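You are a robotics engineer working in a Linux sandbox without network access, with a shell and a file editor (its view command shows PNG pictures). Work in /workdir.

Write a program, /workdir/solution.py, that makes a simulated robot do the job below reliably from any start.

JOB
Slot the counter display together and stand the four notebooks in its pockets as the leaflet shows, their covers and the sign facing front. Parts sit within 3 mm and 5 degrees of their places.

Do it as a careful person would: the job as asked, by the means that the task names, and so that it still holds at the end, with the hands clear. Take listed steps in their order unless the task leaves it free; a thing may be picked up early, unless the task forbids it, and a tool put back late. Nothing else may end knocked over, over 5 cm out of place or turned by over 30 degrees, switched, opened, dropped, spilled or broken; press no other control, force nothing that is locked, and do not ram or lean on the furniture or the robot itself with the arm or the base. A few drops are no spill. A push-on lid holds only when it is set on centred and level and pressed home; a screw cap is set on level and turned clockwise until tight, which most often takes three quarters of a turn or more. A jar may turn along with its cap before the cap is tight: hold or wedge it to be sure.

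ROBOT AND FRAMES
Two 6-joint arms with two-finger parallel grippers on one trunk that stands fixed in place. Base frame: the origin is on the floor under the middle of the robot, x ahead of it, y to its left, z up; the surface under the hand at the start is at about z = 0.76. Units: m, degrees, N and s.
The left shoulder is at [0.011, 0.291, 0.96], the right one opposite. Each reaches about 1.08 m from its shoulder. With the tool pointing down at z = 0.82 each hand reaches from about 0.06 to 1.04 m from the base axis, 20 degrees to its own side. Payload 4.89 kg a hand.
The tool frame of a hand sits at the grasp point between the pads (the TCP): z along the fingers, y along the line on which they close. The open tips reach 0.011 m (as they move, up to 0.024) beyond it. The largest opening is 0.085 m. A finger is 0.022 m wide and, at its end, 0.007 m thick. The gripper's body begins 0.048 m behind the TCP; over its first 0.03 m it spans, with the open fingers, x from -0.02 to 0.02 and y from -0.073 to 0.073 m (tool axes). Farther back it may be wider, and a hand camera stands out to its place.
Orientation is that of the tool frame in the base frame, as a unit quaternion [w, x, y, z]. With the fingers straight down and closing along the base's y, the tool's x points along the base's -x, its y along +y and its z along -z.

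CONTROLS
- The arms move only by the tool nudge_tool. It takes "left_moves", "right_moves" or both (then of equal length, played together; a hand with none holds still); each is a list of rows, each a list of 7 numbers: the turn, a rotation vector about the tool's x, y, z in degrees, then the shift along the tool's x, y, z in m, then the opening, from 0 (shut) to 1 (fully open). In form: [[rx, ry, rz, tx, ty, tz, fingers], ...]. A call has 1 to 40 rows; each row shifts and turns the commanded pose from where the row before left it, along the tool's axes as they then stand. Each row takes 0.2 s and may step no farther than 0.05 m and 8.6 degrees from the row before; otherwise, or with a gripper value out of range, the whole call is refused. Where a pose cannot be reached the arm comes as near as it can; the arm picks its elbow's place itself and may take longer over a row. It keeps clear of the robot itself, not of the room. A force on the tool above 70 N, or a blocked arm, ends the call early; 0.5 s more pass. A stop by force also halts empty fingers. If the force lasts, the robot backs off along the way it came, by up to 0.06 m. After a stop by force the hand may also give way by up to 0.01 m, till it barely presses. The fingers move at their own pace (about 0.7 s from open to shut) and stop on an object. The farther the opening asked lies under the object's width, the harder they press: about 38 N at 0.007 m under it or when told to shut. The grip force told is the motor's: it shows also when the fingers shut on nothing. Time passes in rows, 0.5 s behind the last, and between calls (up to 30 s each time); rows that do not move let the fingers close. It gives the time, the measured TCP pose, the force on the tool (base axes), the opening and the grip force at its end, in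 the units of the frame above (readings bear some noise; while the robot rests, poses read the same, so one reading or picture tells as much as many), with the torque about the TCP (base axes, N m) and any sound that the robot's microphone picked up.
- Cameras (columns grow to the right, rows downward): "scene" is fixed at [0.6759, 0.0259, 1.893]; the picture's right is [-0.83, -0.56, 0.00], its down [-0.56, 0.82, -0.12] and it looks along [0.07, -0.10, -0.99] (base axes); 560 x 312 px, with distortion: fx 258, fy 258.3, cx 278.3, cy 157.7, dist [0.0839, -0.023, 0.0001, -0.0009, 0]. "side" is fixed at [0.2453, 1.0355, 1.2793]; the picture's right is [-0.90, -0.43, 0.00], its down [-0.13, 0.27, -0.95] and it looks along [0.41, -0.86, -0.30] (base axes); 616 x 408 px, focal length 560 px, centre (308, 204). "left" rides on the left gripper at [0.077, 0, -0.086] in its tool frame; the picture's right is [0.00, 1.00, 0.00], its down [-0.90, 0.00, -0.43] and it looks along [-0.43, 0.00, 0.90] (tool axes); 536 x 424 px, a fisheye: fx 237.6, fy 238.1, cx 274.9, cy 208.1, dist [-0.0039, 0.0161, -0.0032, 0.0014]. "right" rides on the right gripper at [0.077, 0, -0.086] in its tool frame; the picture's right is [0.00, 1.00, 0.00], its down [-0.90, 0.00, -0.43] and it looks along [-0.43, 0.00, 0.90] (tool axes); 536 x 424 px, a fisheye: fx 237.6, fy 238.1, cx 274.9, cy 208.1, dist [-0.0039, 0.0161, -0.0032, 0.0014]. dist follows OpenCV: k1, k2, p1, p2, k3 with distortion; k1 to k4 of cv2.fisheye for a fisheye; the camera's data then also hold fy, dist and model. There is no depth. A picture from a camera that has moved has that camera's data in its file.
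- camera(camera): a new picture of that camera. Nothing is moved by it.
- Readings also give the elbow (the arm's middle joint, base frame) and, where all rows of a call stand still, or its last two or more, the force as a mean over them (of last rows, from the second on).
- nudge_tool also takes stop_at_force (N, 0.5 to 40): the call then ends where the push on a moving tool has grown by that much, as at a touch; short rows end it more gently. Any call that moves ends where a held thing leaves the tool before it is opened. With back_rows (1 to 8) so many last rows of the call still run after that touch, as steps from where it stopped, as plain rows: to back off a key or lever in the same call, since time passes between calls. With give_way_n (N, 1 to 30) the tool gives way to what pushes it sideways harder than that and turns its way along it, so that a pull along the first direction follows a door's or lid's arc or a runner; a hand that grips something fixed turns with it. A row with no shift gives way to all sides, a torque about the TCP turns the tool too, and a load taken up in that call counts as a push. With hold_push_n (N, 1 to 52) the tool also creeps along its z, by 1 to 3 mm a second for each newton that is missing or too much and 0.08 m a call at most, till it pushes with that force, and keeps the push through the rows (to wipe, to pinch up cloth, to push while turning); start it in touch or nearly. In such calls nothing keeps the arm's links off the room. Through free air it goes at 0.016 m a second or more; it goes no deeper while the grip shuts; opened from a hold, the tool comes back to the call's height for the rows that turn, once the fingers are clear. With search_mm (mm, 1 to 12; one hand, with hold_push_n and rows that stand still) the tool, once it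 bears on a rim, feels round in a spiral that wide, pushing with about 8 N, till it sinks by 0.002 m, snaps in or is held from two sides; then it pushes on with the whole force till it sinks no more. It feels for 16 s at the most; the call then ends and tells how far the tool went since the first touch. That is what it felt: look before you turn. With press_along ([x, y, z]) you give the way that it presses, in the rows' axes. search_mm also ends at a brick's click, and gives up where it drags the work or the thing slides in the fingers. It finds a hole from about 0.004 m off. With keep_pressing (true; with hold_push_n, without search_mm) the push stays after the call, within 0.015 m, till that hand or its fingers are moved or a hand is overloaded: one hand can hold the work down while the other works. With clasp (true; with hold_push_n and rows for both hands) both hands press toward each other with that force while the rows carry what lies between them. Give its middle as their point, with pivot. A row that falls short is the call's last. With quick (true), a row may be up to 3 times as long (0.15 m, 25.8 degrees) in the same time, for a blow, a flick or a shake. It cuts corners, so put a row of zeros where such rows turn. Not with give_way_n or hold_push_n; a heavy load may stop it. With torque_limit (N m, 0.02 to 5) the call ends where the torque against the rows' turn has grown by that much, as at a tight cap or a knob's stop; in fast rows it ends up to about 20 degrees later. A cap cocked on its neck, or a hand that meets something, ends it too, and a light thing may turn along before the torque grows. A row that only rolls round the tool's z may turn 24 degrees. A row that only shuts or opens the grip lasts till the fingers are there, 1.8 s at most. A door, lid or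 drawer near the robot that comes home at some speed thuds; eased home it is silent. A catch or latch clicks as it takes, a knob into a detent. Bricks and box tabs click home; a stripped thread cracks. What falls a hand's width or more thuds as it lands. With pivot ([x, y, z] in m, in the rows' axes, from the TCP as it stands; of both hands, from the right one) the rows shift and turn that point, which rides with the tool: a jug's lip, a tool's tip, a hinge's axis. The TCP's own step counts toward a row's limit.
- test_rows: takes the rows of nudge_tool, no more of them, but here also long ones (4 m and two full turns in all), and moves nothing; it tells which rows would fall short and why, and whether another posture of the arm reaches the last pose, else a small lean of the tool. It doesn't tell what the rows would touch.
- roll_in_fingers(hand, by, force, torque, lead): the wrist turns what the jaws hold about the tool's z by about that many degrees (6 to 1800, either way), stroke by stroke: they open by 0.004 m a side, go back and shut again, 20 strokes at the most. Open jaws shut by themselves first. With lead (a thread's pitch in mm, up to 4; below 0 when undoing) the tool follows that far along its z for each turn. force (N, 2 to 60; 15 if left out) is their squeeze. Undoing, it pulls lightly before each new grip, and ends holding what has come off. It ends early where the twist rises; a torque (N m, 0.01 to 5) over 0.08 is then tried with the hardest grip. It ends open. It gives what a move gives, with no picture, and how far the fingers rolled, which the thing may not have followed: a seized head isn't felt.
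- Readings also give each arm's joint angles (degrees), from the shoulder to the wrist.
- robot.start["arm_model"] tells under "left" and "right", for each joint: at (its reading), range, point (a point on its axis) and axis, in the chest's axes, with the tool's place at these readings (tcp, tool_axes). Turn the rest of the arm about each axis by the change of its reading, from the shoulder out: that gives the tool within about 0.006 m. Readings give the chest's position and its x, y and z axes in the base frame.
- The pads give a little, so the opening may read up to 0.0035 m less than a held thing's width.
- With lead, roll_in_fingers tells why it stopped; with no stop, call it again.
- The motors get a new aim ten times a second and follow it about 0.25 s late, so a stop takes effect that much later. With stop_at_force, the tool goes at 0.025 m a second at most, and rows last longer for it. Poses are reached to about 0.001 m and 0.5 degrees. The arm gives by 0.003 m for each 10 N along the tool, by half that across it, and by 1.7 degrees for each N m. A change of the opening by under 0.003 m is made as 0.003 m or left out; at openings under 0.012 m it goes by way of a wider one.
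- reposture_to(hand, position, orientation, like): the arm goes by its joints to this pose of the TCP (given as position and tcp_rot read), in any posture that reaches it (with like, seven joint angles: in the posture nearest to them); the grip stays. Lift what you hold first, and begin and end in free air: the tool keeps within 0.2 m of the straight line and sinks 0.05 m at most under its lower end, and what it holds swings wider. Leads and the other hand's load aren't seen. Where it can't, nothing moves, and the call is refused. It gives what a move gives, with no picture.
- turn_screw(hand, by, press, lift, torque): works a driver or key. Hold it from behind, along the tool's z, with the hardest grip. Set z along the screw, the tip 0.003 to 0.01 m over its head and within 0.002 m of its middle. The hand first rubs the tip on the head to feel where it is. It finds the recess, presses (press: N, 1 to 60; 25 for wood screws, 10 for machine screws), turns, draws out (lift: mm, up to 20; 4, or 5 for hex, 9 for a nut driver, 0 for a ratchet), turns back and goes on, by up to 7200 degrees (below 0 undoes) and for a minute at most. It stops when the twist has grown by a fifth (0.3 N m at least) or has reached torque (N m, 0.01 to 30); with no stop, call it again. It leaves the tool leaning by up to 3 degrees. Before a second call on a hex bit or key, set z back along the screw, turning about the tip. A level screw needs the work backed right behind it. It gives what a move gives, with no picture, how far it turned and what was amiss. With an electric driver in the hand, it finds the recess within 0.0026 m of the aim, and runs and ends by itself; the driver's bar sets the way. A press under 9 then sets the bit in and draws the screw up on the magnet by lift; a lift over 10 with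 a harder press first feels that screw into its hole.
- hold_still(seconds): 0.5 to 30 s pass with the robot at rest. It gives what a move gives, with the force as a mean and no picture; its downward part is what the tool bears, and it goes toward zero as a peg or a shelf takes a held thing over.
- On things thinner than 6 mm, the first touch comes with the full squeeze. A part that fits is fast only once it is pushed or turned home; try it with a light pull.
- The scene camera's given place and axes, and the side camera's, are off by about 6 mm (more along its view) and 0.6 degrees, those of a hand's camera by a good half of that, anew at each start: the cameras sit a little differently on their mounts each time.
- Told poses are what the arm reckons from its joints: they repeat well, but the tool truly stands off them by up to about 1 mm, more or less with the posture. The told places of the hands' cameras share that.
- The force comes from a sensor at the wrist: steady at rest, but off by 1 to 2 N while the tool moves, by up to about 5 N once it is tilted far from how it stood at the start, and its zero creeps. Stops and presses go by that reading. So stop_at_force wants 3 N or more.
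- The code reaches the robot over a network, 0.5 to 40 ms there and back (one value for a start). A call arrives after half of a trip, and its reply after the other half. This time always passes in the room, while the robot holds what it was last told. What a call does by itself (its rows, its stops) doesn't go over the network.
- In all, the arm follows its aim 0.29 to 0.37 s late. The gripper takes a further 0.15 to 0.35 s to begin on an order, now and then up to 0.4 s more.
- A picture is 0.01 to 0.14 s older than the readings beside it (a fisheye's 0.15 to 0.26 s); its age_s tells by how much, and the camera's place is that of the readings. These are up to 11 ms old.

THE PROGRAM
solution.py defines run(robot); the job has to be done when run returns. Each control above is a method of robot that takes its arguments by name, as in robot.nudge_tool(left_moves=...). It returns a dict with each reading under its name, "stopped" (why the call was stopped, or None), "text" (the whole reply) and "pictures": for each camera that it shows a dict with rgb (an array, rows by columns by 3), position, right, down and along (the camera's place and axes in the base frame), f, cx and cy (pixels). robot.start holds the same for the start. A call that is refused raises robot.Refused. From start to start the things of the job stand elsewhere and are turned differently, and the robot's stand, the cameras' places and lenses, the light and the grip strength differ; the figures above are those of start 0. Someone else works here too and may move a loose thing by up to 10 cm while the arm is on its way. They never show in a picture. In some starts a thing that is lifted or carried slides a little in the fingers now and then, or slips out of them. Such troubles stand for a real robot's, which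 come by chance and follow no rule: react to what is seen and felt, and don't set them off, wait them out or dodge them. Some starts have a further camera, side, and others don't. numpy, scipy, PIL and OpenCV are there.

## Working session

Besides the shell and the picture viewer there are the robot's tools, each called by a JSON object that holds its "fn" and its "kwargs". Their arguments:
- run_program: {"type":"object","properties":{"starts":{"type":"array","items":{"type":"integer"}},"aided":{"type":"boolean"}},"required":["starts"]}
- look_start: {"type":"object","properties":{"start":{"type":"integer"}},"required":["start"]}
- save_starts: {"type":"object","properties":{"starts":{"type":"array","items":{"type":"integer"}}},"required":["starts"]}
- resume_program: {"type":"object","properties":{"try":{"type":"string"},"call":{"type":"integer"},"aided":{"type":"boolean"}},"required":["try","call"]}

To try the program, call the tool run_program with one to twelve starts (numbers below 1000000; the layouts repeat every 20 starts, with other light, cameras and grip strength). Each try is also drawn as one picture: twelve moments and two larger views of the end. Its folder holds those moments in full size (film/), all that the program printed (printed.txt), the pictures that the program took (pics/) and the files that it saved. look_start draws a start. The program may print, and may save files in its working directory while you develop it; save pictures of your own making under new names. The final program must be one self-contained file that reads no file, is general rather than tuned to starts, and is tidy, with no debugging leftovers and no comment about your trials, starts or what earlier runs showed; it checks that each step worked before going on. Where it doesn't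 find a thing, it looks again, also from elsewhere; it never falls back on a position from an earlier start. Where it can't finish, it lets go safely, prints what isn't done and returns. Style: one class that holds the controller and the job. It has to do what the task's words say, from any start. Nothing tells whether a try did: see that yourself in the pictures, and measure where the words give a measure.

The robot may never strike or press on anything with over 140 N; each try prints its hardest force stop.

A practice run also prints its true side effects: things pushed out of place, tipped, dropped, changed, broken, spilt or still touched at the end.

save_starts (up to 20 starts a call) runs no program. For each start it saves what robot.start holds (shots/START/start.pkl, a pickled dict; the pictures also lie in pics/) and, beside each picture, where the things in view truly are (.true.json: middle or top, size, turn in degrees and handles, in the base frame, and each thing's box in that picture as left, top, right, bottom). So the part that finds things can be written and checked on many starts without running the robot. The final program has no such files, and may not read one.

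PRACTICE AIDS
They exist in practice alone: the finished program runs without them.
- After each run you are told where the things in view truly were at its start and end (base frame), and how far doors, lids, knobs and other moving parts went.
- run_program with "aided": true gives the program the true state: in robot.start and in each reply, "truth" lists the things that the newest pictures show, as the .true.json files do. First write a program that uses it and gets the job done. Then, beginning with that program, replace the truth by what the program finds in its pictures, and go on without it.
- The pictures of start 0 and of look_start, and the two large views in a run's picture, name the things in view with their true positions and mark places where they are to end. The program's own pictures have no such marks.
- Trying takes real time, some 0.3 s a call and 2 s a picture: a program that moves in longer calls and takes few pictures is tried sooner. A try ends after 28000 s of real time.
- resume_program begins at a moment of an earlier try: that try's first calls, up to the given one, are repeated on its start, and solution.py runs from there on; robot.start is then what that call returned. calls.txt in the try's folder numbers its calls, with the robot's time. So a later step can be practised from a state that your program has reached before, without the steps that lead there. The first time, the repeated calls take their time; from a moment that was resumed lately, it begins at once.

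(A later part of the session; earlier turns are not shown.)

View /workdir/v/scene0.png

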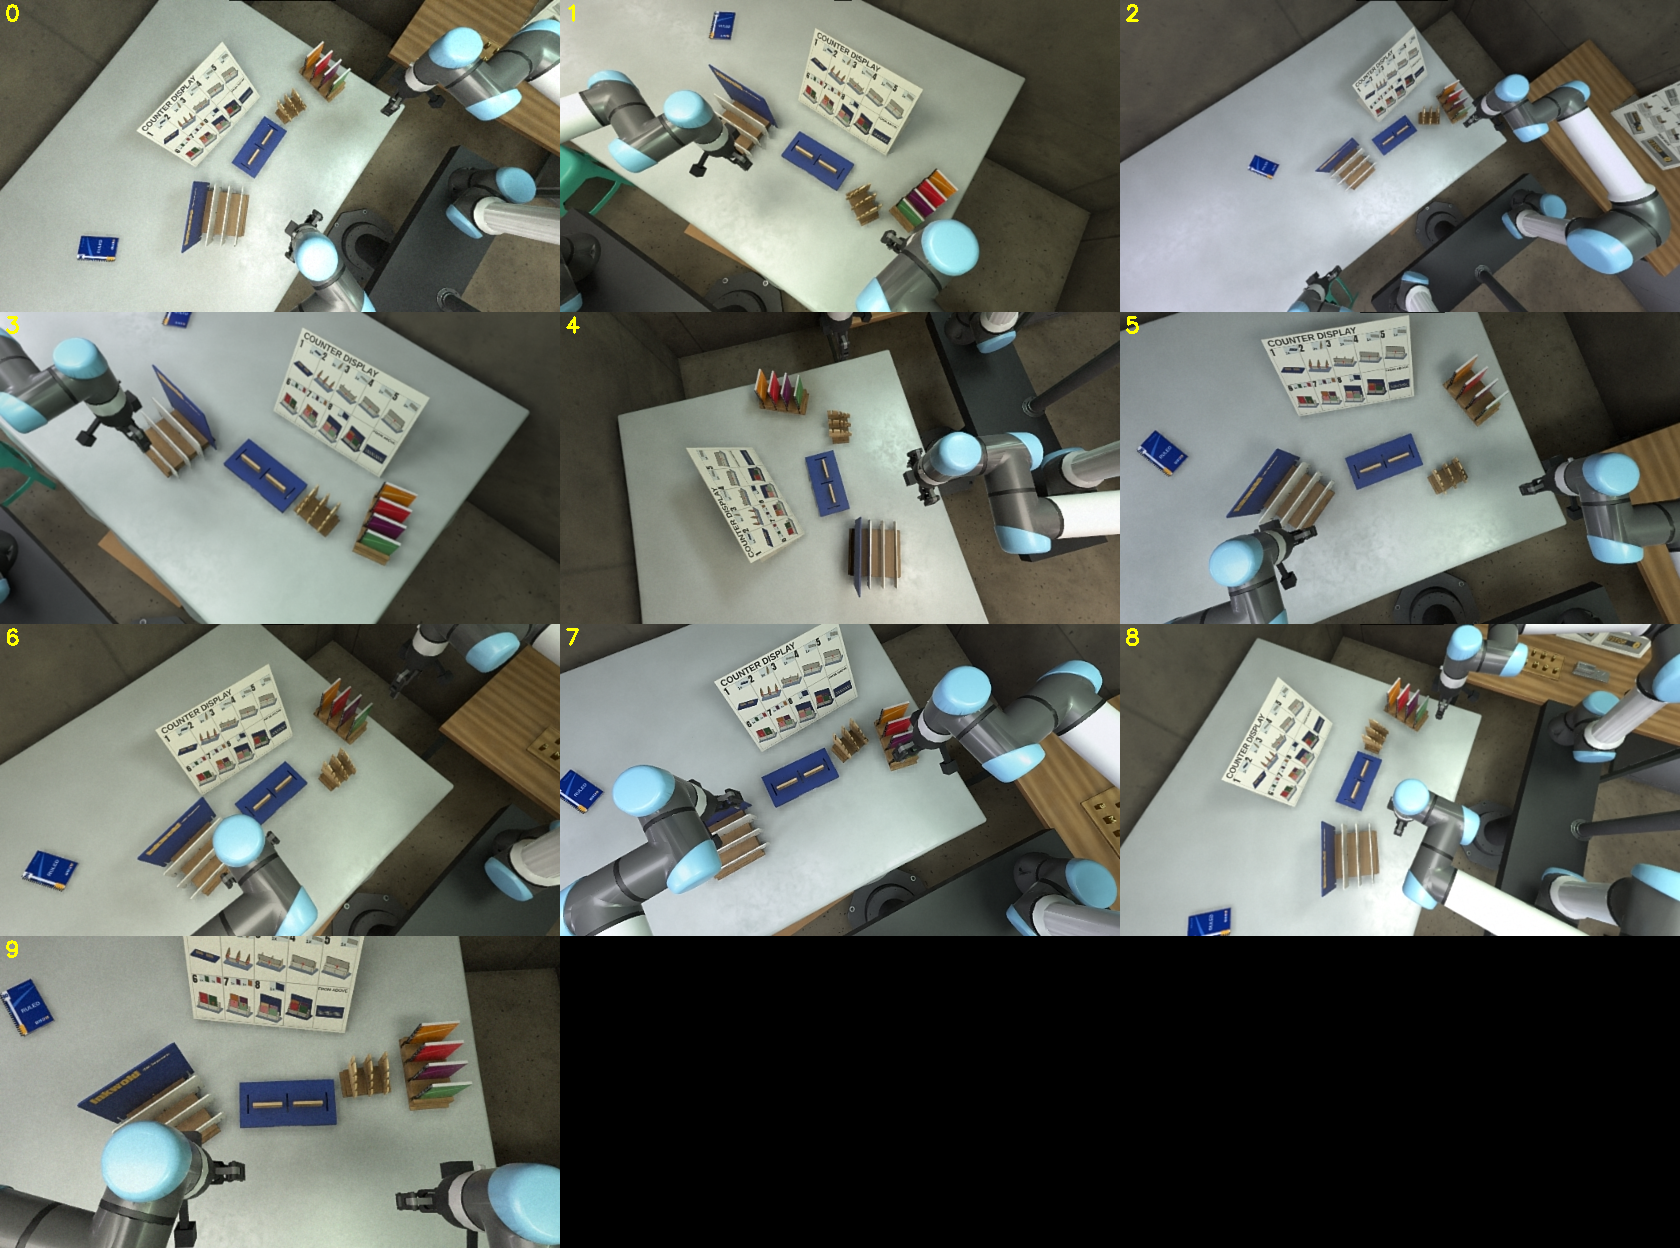

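View /workdir/v/side0.png

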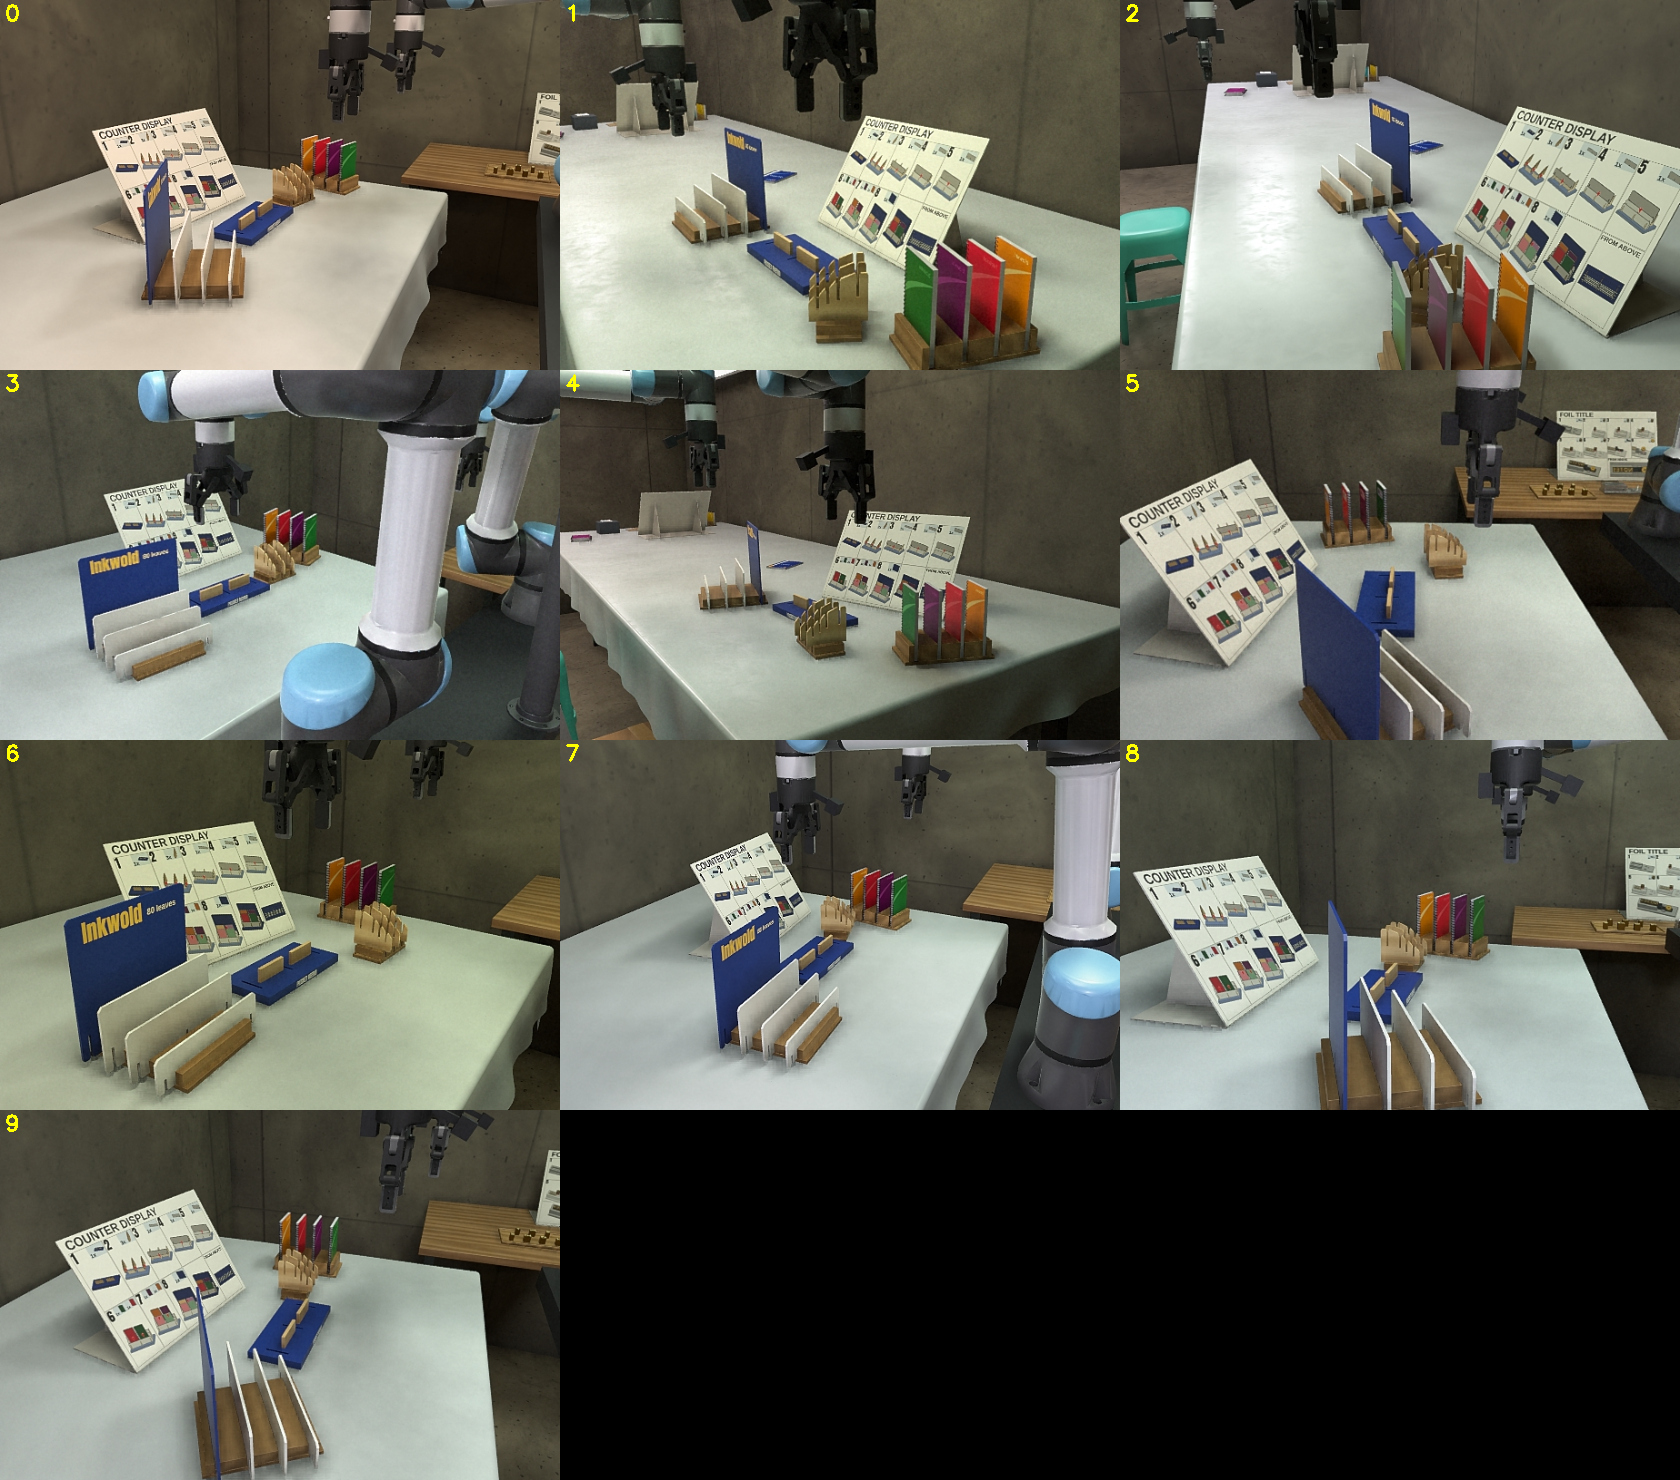

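View /workdir/v/side0big.png

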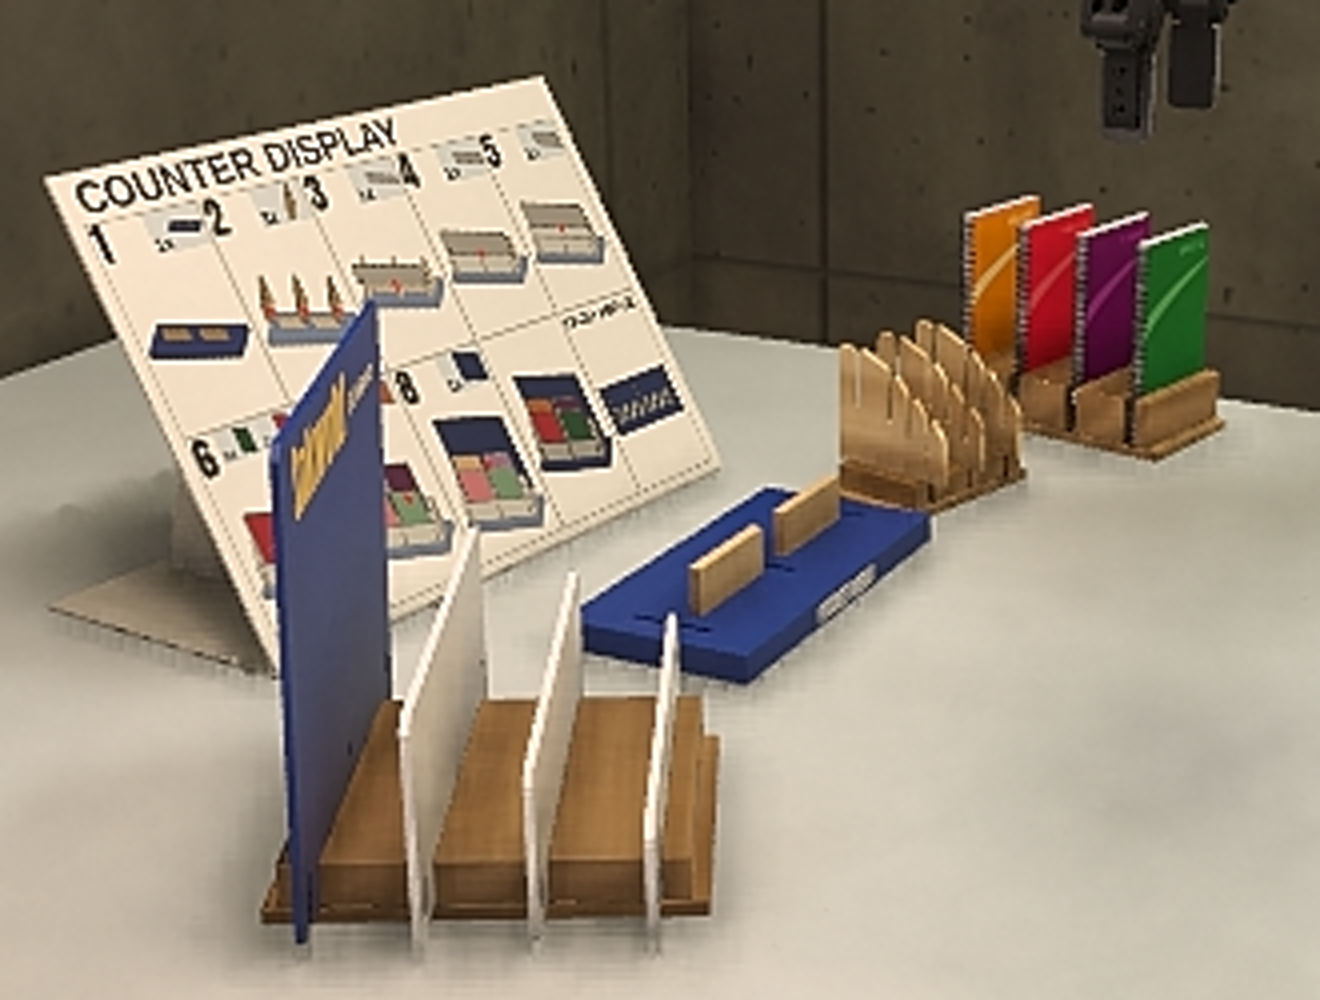

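View /workdir/v/scene1.png

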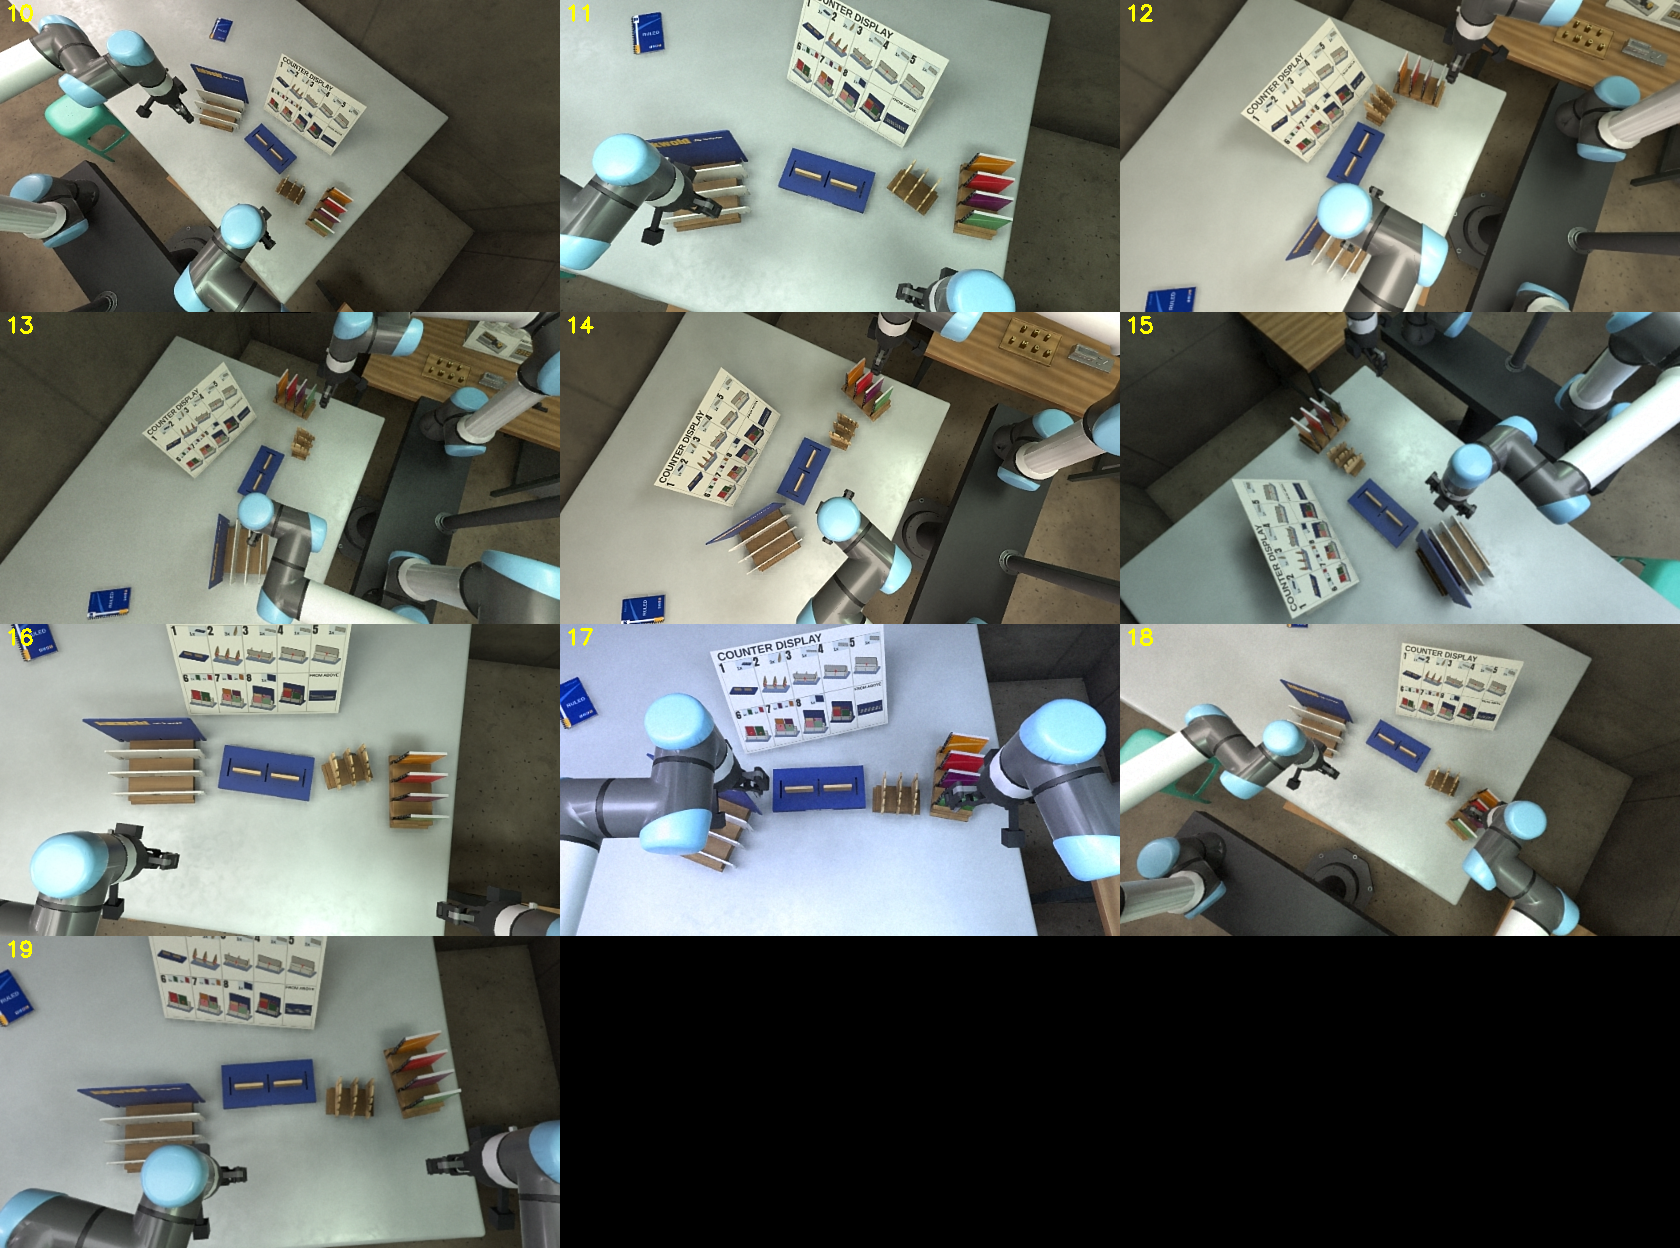

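```bash
cd /workdir; python3 -c "
import json,glob
for i in range(20):
    T={}
    for f in glob.glob(f'shots/{i}/pics/*.true.json'):
        for t in json.load(open(f))['things']:
            T[(t['name'],tuple(t['centre']))]=t
    s=''
    for k,t in sorted(T.items()):
        if any(w in t['name'] for w in ('cheek','low','sign','green','orange')) or not any(w in t['name'] for w in ('panel','notebook')):
            s+='%s(%.2f,%.2f,%d%s) '%(t['name'].split()[0][:4] if 'cheek' not in t['name'] else 'ch',t['centre'][0],t['centre'][1],t['yaw'],(' t%d'%t['tilt']) if t['tilt'] else '')
    print(i,s, set((t['name'],tuple(t['size']),t['centre'][2]) for t in T.values()) if i in (1,13) else '')
"
```

```text
0 disp(0.88,0.27,-62 t2) gree(0.72,-0.47,-103) low(0.75,0.20,-62) oran(0.87,-0.51,-103) ch(0.82,-0.34,-106) ch(0.83,-0.30,-106) ch(0.84,-0.26,-106)  
1 ch(0.69,-0.26,-121) disp(0.75,-0.03,-90) disp(0.78,0.29,-91 t2) gree(0.74,-0.40,-107) low(0.63,0.30,-91) oran(0.88,-0.45,-107) ch(0.67,-0.29,-121) ch(0.69,-0.26,-121) ch(0.72,-0.23,-121)  {('plywood cheek', (0.004, 0.092, 0.096), 0.816), ('display sign', (0.236, 0.004, 0.225), 0.881), ('medium cross panel', (0.236, 0.004, 0.08), 0.808), ('purple display notebook', (0.094, 0.007, 0.146), 0.841), ('panel holder', (0.17, 0.198, 0.03), 0.775), ('display base', (0.25, 0.12, 0.05), 0.785), ('notebook holder', (0.1, 0.198, 0.043), 0.781), ('orange display notebook', (0.094, 0.007, 0.146), 0.841), ('cheek holder', (0.128, 0.07, 0.026), 0.773), ('tall cross panel', (0.236, 0.004, 0.105), 0.82), ('red display notebook', (0.094, 0.007, 0.146), 0.841), ('green display notebook', (0.094, 0.007, 0.146), 0.841), ('low cross panel', (0.236, 0.004, 0.055), 0.795)}
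2 ch(0.76,-0.31,-127) disp(0.86,0.23,-83 t2) gree(0.66,-0.45,-98) low(0.72,0.22,-83) oran(0.81,-0.47,-98) ch(0.73,-0.34,-127) ch(0.76,-0.31,-127) ch(0.78,-0.28,-127)  
3 disp(0.75,0.02,-90) disp(0.72,0.32,-95 t2) gree(0.77,-0.38,-74) low(0.57,0.33,-95) oran(0.92,-0.33,-74) ch(0.75,-0.23,-91) ch(0.75,-0.19,-91) ch(0.75,-0.15,-91)  
4 ch(0.69,-0.14,-101) disp(0.80,0.07,-90) disp(0.76,0.36,-108 t2) gree(0.81,-0.30,-114) low(0.62,0.40,-108) oran(0.95,-0.36,-114) ch(0.68,-0.18,-101) ch(0.69,-0.14,-101) ch(0.69,-0.10,-101)  
5 ch(0.67,-0.22,-82) disp(0.80,-0.03,-90) disp(0.85,0.34,-55 t2) gree(0.84,-0.43,-72) low(0.73,0.25,-55) oran(0.98,-0.38,-72) ch(0.66,-0.18,-82) ch(0.67,-0.22,-82) ch(0.67,-0.26,-82)  
6 ch(0.64,-0.21,-92) disp(0.75,0.02,-90) disp(0.81,0.34,-85 t2) gree(0.72,-0.39,-88) low(0.67,0.32,-85) oran(0.87,-0.39,-88) ch(0.64,-0.25,-92) ch(0.64,-0.21,-92) ch(0.64,-0.17,-92)  
7 ch(0.73,-0.10,-75) disp(0.70,0.12,-90) disp(0.68,0.43,-88 t2) gree(0.59,-0.24,-99) low(0.53,0.43,-88) oran(0.74,-0.26,-99) ch(0.72,-0.06,-75) ch(0.73,-0.10,-75) ch(0.74,-0.13,-75)  
8 ch(0.85,-0.09,-92) disp(0.85,0.12,-90) disp(0.81,0.45,-64 t2) gree(0.70,-0.25,-104) low(0.68,0.39,-64) oran(0.84,-0.29,-104) ch(0.85,-0.13,-92) ch(0.85,-0.09,-92) ch(0.85,-0.05,-92)  
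9 disp(0.78,0.31,-56 t2) gree(0.75,-0.40,-88) low(0.66,0.23,-56) oran(0.90,-0.39,-88) ch(0.80,-0.20,-85) ch(0.80,-0.24,-85) ch(0.81,-0.28,-85)  
10 ch(0.72,-0.20,-75) disp(0.83,0.38,-61 t2) gree(0.69,-0.39,-80) low(0.70,0.30,-61) oran(0.84,-0.36,-80) ch(0.71,-0.16,-75) ch(0.72,-0.20,-75) ch(0.73,-0.24,-75)  
11 ch(0.79,-0.27,-111) disp(0.75,-0.03,-90) disp(0.68,0.31,-64 t2) gree(0.74,-0.45,-84) low(0.55,0.24,-64) oran(0.89,-0.43,-84) ch(0.78,-0.31,-111) ch(0.79,-0.27,-111) ch(0.81,-0.23,-111)  
12 ch(0.75,-0.15,-96) disp(0.71,0.34,-96 t2) gree(0.58,-0.30,-85) low(0.57,0.35,-96) oran(0.73,-0.29,-85) ch(0.75,-0.19,-96) ch(0.75,-0.15,-96) ch(0.76,-0.11,-96)  
13 ch(0.58,-0.08,-85) disp(0.70,0.12,-90) disp(0.69,0.48,-68 t2) gree(0.64,-0.27,-97) low(0.55,0.42,-68) oran(0.79,-0.29,-97) ch(0.58,-0.04,-85) ch(0.58,-0.08,-85) ch(0.59,-0.12,-85)  {('plywood cheek', (0.004, 0.092, 0.096), 0.816), ('display sign', (0.236, 0.004, 0.225), 0.881), ('medium cross panel', (0.236, 0.004, 0.08), 0.808), ('purple display notebook', (0.094, 0.007, 0.146), 0.841), ('panel holder', (0.17, 0.198, 0.03), 0.775), ('display base', (0.25, 0.12, 0.05), 0.785), ('notebook holder', (0.1, 0.198, 0.043), 0.781), ('orange display notebook', (0.094, 0.007, 0.146), 0.841), ('cheek holder', (0.128, 0.07, 0.026), 0.773), ('tall cross panel', (0.236, 0.004, 0.105), 0.82), ('red display notebook', (0.094, 0.007, 0.146), 0.841), ('green display notebook', (0.094, 0.007, 0.146), 0.841), ('low cross panel', (0.236, 0.004, 0.055), 0.795)}
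14 ch(0.67,-0.19,-87) disp(0.75,0.02,-90) disp(0.82,0.27,-123 t2) gree(0.58,-0.34,-112) low(0.70,0.35,-123) oran(0.72,-0.40,-112) ch(0.67,-0.15,-87) ch(0.67,-0.19,-87) ch(0.67,-0.23,-87)  
15 ch(0.70,-0.22,-84) disp(0.75,0.02,-90) disp(0.77,0.29,-106 t2) gree(0.59,-0.39,-84) low(0.63,0.33,-106) oran(0.74,-0.38,-84) ch(0.69,-0.18,-84) ch(0.70,-0.22,-84) ch(0.70,-0.26,-84)  
16 disp(0.85,0.07,-90) disp(0.90,0.36,-81 t2) gree(0.78,-0.33,-83) low(0.75,0.34,-81) oran(0.93,-0.31,-83) ch(0.87,-0.11,-67) ch(0.89,-0.15,-67) ch(0.90,-0.18,-67)  
17 ch(0.66,-0.09,-96) disp(0.70,0.12,-90) disp(0.68,0.38,-114 t2) gree(0.62,-0.23,-102) low(0.54,0.44,-114) oran(0.77,-0.26,-102) ch(0.65,-0.13,-96) ch(0.66,-0.09,-96) ch(0.66,-0.05,-96)  
18 ch(0.76,-0.22,-82) disp(0.80,0.02,-90) disp(0.76,0.35,-78 t2) gree(0.63,-0.36,-105) low(0.62,0.32,-78) oran(0.78,-0.40,-105) ch(0.75,-0.18,-82) ch(0.76,-0.22,-82) ch(0.76,-0.26,-82)  
19 ch(0.73,-0.25,-97) disp(0.80,-0.03,-90) disp(0.76,0.26,-91 t2) gree(0.71,-0.43,-82) low(0.61,0.26,-91) oran(0.86,-0.41,-82) ch(0.73,-0.29,-97) ch(0.73,-0.25,-97) ch(0.74,-0.21,-97)  
```

{"fn": "look_start", "kwargs": {"start": 9}}

```text
time: 0.0
left_position: [0.5469, 0.1223, 1.151]
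left_tcp_rot: [0.0, 0.0, 1.0, 0.0]
left_ft_force: [0.0, 0.0, 0.0]
left_wrist_torque: [0.0, 0.0, 0.0]
left_finger_gap: 0.0852
left_grasp_force: 0.1
left_joint angles: [17.8, 8.5, 0.0, 79.7, 88.2, 90.0, 17.8]
left_elbow: [0.1181, 0.394, 1.3802]
right_position: [0.4975, -0.2577, 1.1173]
right_tcp_rot: [0.0, 0.001, 1.0, 0.0]
right_ft_force: [0.0, 0.0, 0.0]
right_wrist_torque: [0.0, 0.0, 0.0]
right_finger_gap: 0.0852
right_grasp_force: 0.0
right_joint angles: [3.6, -6.0, 0.0, 99.4, 93.4, 90.0, 3.7]
right_elbow: [0.0151, -0.4159, 1.3831]
chest position: [-0.0, 0.0001, 0.9601]
chest axes: [[1.0, -0.0002, 0.0], [0.0002, 1.0, 0.0], [0.0, 0.0, 1.0]]
pictures: runs/002_start9/pics/000_scene.png, runs/002_start9/pics/000_right.png, runs/002_start9/pics/000_left.png, runs/002_start9/pics/000_side.png
```

```bash
cd /workdir; ls -R runs | head -30; python3 -c "
import cv2
for c in ('side','scene'):
    im=cv2.imread(f'runs/002_start9/pics/000_{c}.png')
    cv2.imwrite(f'v/a_{c}.png',cv2.resize(im,None,fx=2.5,fy=2.5,interpolation=cv2.INTER_CUBIC))
"; cat shots/1/pics/000_side.true.json
```

```text
runs:
002_start9

runs/002_start9:
pics

runs/002_start9/pics:
000_left.json
000_left.png
000_right.json
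000_right.png
000_scene.json
000_scene.png
000_side.json
000_side.png
{"time_s": 0.0, "things": [{"name": "plywood cheek", "centre": [0.716, -0.226, 0.816], "size": [0.004, 0.092, 0.096], "yaw": -121.0, "tilt": 0, "foot_top_z": [0.768, 0.864], "box": [274, 278, 335, 327]}, {"name": "plywood cheek", "centre": [0.695, -0.26, 0.816], "size": [0.004, 0.092, 0.096], "yaw": -121.0, "tilt": 0, "foot_top_z": [0.768, 0.864], "box": [274, 288, 337, 340]}, {"name": "plywood cheek", "centre": [0.674, -0.294, 0.816], "size": [0.004, 0.092, 0.096], "yaw": -121.0, "tilt": 0, "foot_top_z": [0.768, 0.864], "box": [273, 300, 339, 355]}, {"name": "low cross panel", "centre": [0.63, 0.297, 0.795], "size": [0.236, 0.004, 0.055], "yaw": -91.0, "tilt": 0, "foot_top_z": [0.768, 0.823], "box": [127, 217, 162, 268]}, {"name": "medium cross panel", "centre": [0.68, 0.296, 0.808], "size": [0.236, 0.004, 0.08], "yaw": -91.0, "tilt": 0, "foot_top_z": [0.768, 0.848], "box": [147, 203, 185, 264]}, {"name": "tall cross panel", "centre": [0.73, 0.295, 0.82], "size": [0.236, 0.004, 0.105], "yaw": -91.0, "tilt": 0, "foot_top_z": [0.768, 0.873], "box": [166, 191, 207, 259]}, {"name": "display sign", "centre": [0.777, 0.294, 0.881], "size": [0.236, 0.004, 0.225], "yaw": -91.0, "tilt": 2, "foot_top_z": [0.768, 0.993], "box": [180, 140, 228, 255]}, {"name": "green display notebook", "centre": [0.739, -0.404, 0.841], "size": [0.094, 0.007, 0.146], "yaw": -107.0, "tilt": 0, "foot_top_z": [0.768, 0.914], "box": [377, 271, 416, 406]}, {"name": "purple display notebook", "centre": [0.787, -0.419, 0.841], "size": [0.094, 0.007, 0.146], "yaw": -107.0, "tilt": 0, "foot_top_z": [0.768, 0.914], "box": [413, 267, 454, 400]}, {"name": "red display notebook", "centre": [0.834, -0.434, 0.841], "size": [0.094, 0.007, 0.146],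 "yaw": -107.0, "tilt": 0, "foot_top_z": [0.768, 0.914], "box": [446, 263, 490, 393]}, {"name": "orange display notebook", "centre": [0.882, -0.449, 0.841], "size": [0.094, 0.007, 0.146], "yaw": -107.0, "tilt": 0, "foot_top_z": [0.768, 0.914], "box": [478, 260, 525, 387]}, {"name": "display base", "centre": [0.75, -0.03, 0.785], "size": [0.25, 0.12, 0.05], "yaw": -90.0, "tilt": 0, "foot_top_z": [0.76, 0.81], "box": [205, 255, 325, 326]}, {"name": "panel holder", "centre": [0.705, 0.295, 0.775], "size": [0.17, 0.198, 0.03], "yaw": -91.0, "tilt": 0, "foot_top_z": [0.76, 0.79], "box": [123, 230, 231, 269]}, {"name": "cheek holder", "centre": [0.695, -0.26, 0.773], "size": [0.128, 0.07, 0.026], "yaw": -121.0, "tilt": 0, "foot_top_z": [0.76, 0.786], "box": [281, 340, 332, 378]}, {"name": "notebook holder", "centre": [0.811, -0.426, 0.781], "size": [0.1, 0.198, 0.043], "yaw": -107.0, "tilt": 0, "foot_top_z": [0.76, 0.803], "box": [362, 343, 529, 408]}]}
```

View /workdir/v/a_scene.png

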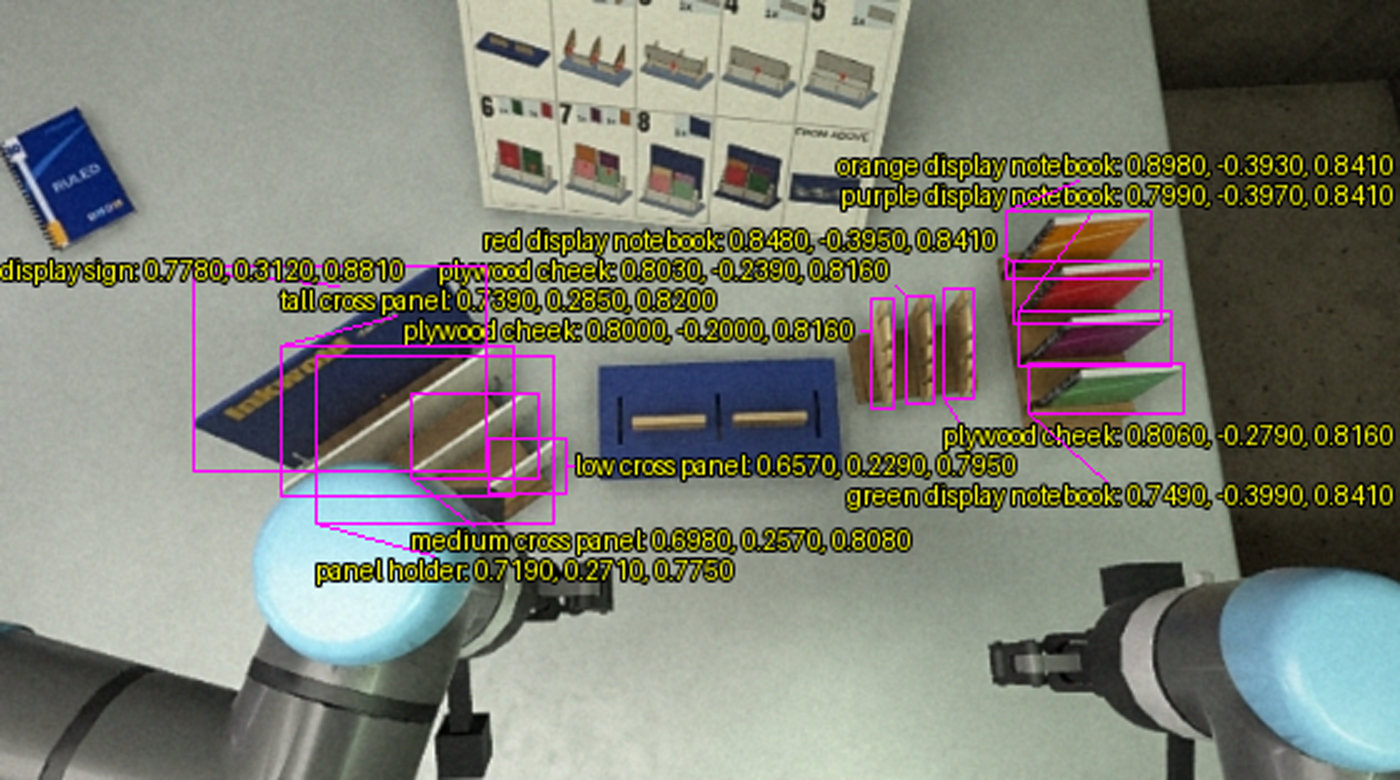

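```bash
cd /workdir; cat > lib0.py <<'EOF'
import numpy as np, pickle, json
from scipy.spatial.transform import Rotation as Rot
def quat_R(q): return Rot.from_quat([q[1],q[2],q[3],q[0]]).as_matrix()
def R_quat(R):
    q=Rot.from_matrix(R).as_quat(); return [q[3],q[0],q[1],q[2]]
DOWN=np.diag([-1.,1,-1])
def rz(a): return Rot.from_euler('z',a,degrees=True).as_matrix()
def ry(a): return Rot.from_euler('y',a,degrees=True).as_matrix()
def rx(a): return Rot.from_euler('x',a,degrees=True).as_matrix()
class B:
    def __init__(s,robot):
        s.r=robot; s.last=robot.start; s.grip={'left':1.,'right':1.}; s.n=0
    def pose(s,h): return np.array(s.last[h+'_position']),quat_R(s.last[h+'_tcp_rot'])
    def rows(s,h,p,R,g=None,step=0.045,ang=8):
        p0,R0=s.pose(h)
        if g is not None: s.grip[h]=g
        rv=Rot.from_matrix(R0.T@R).as_rotvec()
        n=int(max(1,np.ceil(np.linalg.norm(p-p0)/step),np.ceil(np.degrees(np.linalg.norm(rv))/ang)))
        out=[];Rc=R0
        for i in range(n):
            out.append([*np.degrees(rv/n),*(Rc.T@(p-p0)/n),s.grip[h]])
            Rc=Rc@Rot.from_rotvec(rv/n).as_matrix()
        return [[float(v) for v in r] for r in out]
    def go(s,h,p,R,g=None,step=0.045,ang=8,**kw):
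        p=np.array(p,float)
        rows=s.rows(h,p,R,g,step,ang)
        s.last=s.r.nudge_tool(**{h+'_moves':rows},**kw)
        p1,R1=s.pose(h)
        print('go',h,np.round(p,4),'err mm',np.round((p1-p)*1000,1),'deg',np.round(np.degrees(Rot.from_matrix(R.T@R1).as_rotvec()),2),s.last['stopped'],'F',s.last[h+'_ft_force'],'T',s.last[h+'_wrist_torque'],'gap',s.last[h+'_finger_gap'],s.last[h+'_grasp_force'],list(s.last.get('pictures',{})))
        return s.last
    def pic(s,h,name):
        r=s.r.camera(camera=h)
        d=dict(r['pictures'][h]); d['tcp']=s.pose(h) if h in('left','right') else None; d['truth']=r.get('truth'); d['gap']=s.last.get(h+'_finger_gap')
        pickle.dump(d,open(f'{name}.pkl','wb'))
        return d
    def view(s,h,target,dist,R,name=None):
        cam=np.array([0.077,0,-0.086]); al=np.array([-0.43,0,0.903])
        p=np.array(target)-R@(cam+al*dist)
        s.go(h,p,R); s.go(h,p,R)
        if name: return s.pic(h,name)
EOF
cat > solution.py <<'EOF'
import sys; sys.path.insert(0,'/workdir')
EOF
cat lib0.py > solution.py
cat >> solution.py <<'EOF'
def run(robot):
    b=B(robot)
    print(robot.start.get('truth'))
    print([m for m in dir(robot) if not m.startswith('_')])
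    b.go('left',[0.5,0.45,1.15],DOWN)
    print(b.last['text'])
    # leaflet
    b.go('right',[0.8,-0.03,1.1],ry(-30)@DOWN)
    b.go('right',[0.8,-0.03,1.1],ry(-30)@DOWN)
    r=robot.camera(camera='scene'); print(r['text'], r.keys())
    b.pic('right','leaf0')
    for i,y in enumerate((0.1,0.0,-0.1)):
        b.go('right',[0.92,y,1.02],ry(-25)@DOWN)
        b.pic('right',f'leaf{i+1}')
    b.go('right',[0.8,-0.03,1.0],DOWN)
    b.pic('right','base0')
    b.go('right',[0.8,-0.03,0.87],DOWN)
    b.pic('right','base1')
    b.go('right',[0.8,-0.03,0.95],DOWN)
    b.go('right',[0.8,-0.24,0.95],DOWN)
    b.pic('right','ch0')
    b.go('right',[0.803,-0.239,0.9],rz(-85)@DOWN)
    b.pic('right','ch1')
EOF
```

```text
(no output)
```

{"fn": "run_program", "kwargs": {"starts": [9], "aided": true}}

```text
start 9: the program ran to its end; ended at 20 s after 20 calls; force stops 0; side effects: none; picture: runs/003_start9/film.png
truly, at the start (base frame, m): plywood cheek middle [0.8, -0.2, 0.816], turned -85.0 degrees; plywood cheek middle [0.803, -0.239, 0.816], turned -85.0 degrees; plywood cheek middle [0.806, -0.279, 0.816], turned -85.0 degrees; low cross panel middle [0.657, 0.229, 0.795], turned -56.0 degrees; medium cross panel middle [0.698, 0.257, 0.808], turned -56.0 degrees; tall cross panel middle [0.739, 0.285, 0.82], turned -56.0 degrees; display sign middle [0.778, 0.312, 0.881], turned -56.0 degrees; green display notebook middle [0.749, -0.399, 0.841], turned -88.0 degrees; purple display notebook middle [0.799, -0.397, 0.841], turned -88.0 degrees; red display notebook middle [0.848, -0.395, 0.841], turned -88.0 degrees; orange display notebook middle [0.898, -0.393, 0.841], turned -88.0 degrees; panel holder middle [0.719, 0.271, 0.775], turned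 -56.0 degrees
truly, at the end (base frame, m): plywood cheek middle [0.8, -0.2, 0.816], turned -85.0 degrees; plywood cheek middle [0.803, -0.239, 0.816], turned -85.0 degrees; plywood cheek middle [0.806, -0.279, 0.816], turned -85.0 degrees; low cross panel middle [0.657, 0.229, 0.795], turned -56.0 degrees; medium cross panel middle [0.698, 0.257, 0.808], turned -56.0 degrees; tall cross panel middle [0.739, 0.285, 0.82], turned -56.0 degrees; display sign middle [0.778, 0.312, 0.881], turned -56.0 degrees; green display notebook middle [0.749, -0.399, 0.841], turned -88.0 degrees; purple display notebook middle [0.799, -0.397, 0.841], turned -88.0 degrees; red display notebook middle [0.848, -0.395, 0.841], turned -88.0 degrees; orange display notebook middle [0.898, -0.393, 0.841], turned -88.0 degrees; cheek holder middle [0.803, -0.239, 0.773], turned -85.0 degrees; notebook holder middle [0.824, -0.396, 0.781], turned -88.0 degrees; display base middle [0.75, -0.03, 0.785], turned -90.0 degrees; leaflet middle [1.069, -0.001, 0.893], turned -98.0 degrees
size': [0.17, 0.198, 0.03], 'yaw': -56.0, 'tilt': 0, 'foot_top_z': [0.76, 0.79]}]
['Refused', 'start']
go left [0.5  0.45 1.15] err mm [-0.7  0.9  0.4] deg [ 0.23 -0.11  0.  ] None F [0.2, 0.1, 0.3] T [-0.02, 0.03, 0.01] gap 0.0852 0.1 []
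time: 2.3
left_position: [0.4993, 0.4509, 1.1504]
left_tcp_rot: [0.001, 0.0, 1.0, -0.002]
left_ft_force: [0.2, 0.1, 0.3]
left_wrist_torque: [-0.02, 0.03, 0.01]
left_finger_gap: 0.0852
left_grasp_force: 0.1
left_joint angles: [-21.9, -9.8, 0.0, 97.8, 88.0, 89.7, -21.9]
left_elbow: [-0.005, 0.3859, 1.3791]
right_position: [0.4974, -0.2578, 1.1174]
right_tcp_rot: [0.0, 0.001, 1.0, 0.001]
right_ft_force: [0.3, -0.1, 0.1]
right_wrist_torque: [0.01, 0.06, 0.0]
right_finger_gap: 0.0852
right_grasp_force: 0.0
right_joint angles: [3.6, -6.0, 0.0, 99.4, 93.5, 89.9, 3.7]
right_elbow: [0.0151, -0.4159, 1.3831]
left joints allow a turn about the tool's z of: [150.0, -190.0]
chest position: [-0.0, -0.0, 0.9601]
chest axes: [[1.0, 0.0001, 0.0], [-0.0001, 1.0, 0.0001], [0.0, -0.0001, 1.0]]
go right [ 0.8  -0.03  1.1 ] err mm [-0.5  0.6 -1.2] deg [ 0.13  0.09 -0.39] None F [-0.6, -0.1, -1.8] T [0.03, -0.15, 0.02] gap 0.0852 0.0 []
go right [ 0.8  -0.03  1.1 ] err mm [ 0.5 -0.7  1. ] deg [-0.16 -0.02  0.28] None F [-0.7, 0.3, -1.1] T [-0.04, -0.12, -0.02] gap 0.0852 0.0 []
taken dict_keys(['stopped', 'text', 'taken', 'truth', 'pictures'])
go right [0.92 0.1  1.02] err mm [-25.2 -26.1  14.8] deg [-0.14 -1.35 -0.09] None F [-0.5, -0.4, -0.9] T [0.06, -0.09, 0.04] gap 0.0852 0.1 []
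go right [0.92 0.   1.02] err mm [ 0.  -1.2  0.4] deg [ 0.   -0.18  0.  ] None F [-1.0, 0.3, -0.7] T [-0.04, -0.14, 0.0] gap 0.0852 0.0 []
go right [ 0.92 -0.1   1.02] err mm [-0.8  0.9  0.4] deg [ 0.09  0.18 -0.14] None F [-0.2, 0.4, -1.2] T [-0.03, -0.05, -0.02] gap 0.0852 0.1 []
go right [ 0.8  -0.03  1.  ] err mm [0.4 0.5 0.2] deg [-0.11 -0.23  0.46] None F [0.0, 0.8, 0.8] T [-0.1, 0.0, 0.0] gap 0.0852 0.0 []
go right [ 0.8  -0.03  0.87] err mm [-1.2  0.1  0.2] deg [-0.11  0.23  0.11] None F [-0.4, 0.0, 0.3] T [0.02, -0.04, -0.01] gap 0.0852 0.1 []
go right [ 0.8  -0.03  0.95] err mm [ 1.  -0.1  0. ] deg [-0.11  0.23 -0.46] None F [0.1, 0.4, 0.2] T [-0.02, 0.01, 0.0] gap 0.0852 0.1 []
go right [ 0.8  -0.24  0.95] err mm [-1.1  0.7  0.3] deg [ 0.23 -0.23  0.  ] None F [-0.4, 0.1, 0.1] T [0.0, -0.04, -0.01] gap 0.0852 0.0 []
go right [ 0.803 -0.239  0.9  ] err mm [ 0.4 -0.7 -0.3] deg [0.24 0.09 0.06] None F [-0.1, 0.3, 0.9] T [-0.01, 0.0, 0.01] gap 0.0852 0.1 []
```

```bash
cd /workdir; ls -R runs/003_start9; cat runs/003_start9/calls.txt | head; cat > show.py <<'EOF'
import sys,pickle,cv2,numpy as np
def load(f): return pickle.load(open(f,'rb'))
if __name__=='__main__':
    out=sys.argv[1]; sc=float(sys.argv[2]); cols=int(sys.argv[3])
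    ims=[]
    for f in sys.argv[4:]:
        im=load(f)['rgb'][:,:,::-1] if f.endswith('pkl') else cv2.imread(f)
        im=cv2.resize(im[::-1,::-1].copy(),None,fx=sc,fy=sc,interpolation=cv2.INTER_CUBIC)
        cv2.putText(im,f.split('/')[-1],(5,20),0,0.6,(0,255,255),2)
        ims.append(im)
    while len(ims)%cols: ims.append(ims[0]*0)
    cv2.imwrite(out,np.vstack([np.hstack(ims[i:i+cols]) for i in range(0,len(ims),cols)]))
EOF
R=runs/003_start9; python3 show.py v/a.png 1.7 2 $R/leaf?.pkl; python3 show.py v/b.png 1.7 2 $R/base?.pkl $R/ch?.pkl
```

```text
runs/003_start9:
base0.pkl
base1.pkl
calls.txt
ch0.pkl
ch1.pkl
film
film.png
leaf0.pkl
leaf1.pkl
leaf2.pkl
leaf3.pkl
pics
printed.txt
solution.py

runs/003_start9/film:
00_0s.png
01_0s.png
02_6s.png
03_6s.png
04_6s.png
05_6s.png
06_12s.png
07_12s.png
08_20s.png
09_20s.png
10_20s.png
11_20s.png

runs/003_start9/pics:
000_left.json
000_left.png
000_right.json
000_right.png
000_scene.json
000_scene.png
000_side.json
000_side.png
005_scene.json
005_scene.png
006_right.json
006_right.png
008_right.json
008_right.png
010_right.json
010_right.png
012_right.json
012_right.png
015_right.json
015_right.png
017_right.json
017_right.png
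020_right.json
020_right.png
023_right.json
023_right.png
1 2.3 s nudge_tool
2 4.8 s nudge_tool
3 5.7 s nudge_tool
4 5.7 s camera
5 5.7 s camera
6 7.6 s nudge_tool
7 7.6 s camera
8 8.8 s nudge_tool
9 8.8 s camera
10 10.1 s nudge_tool
```

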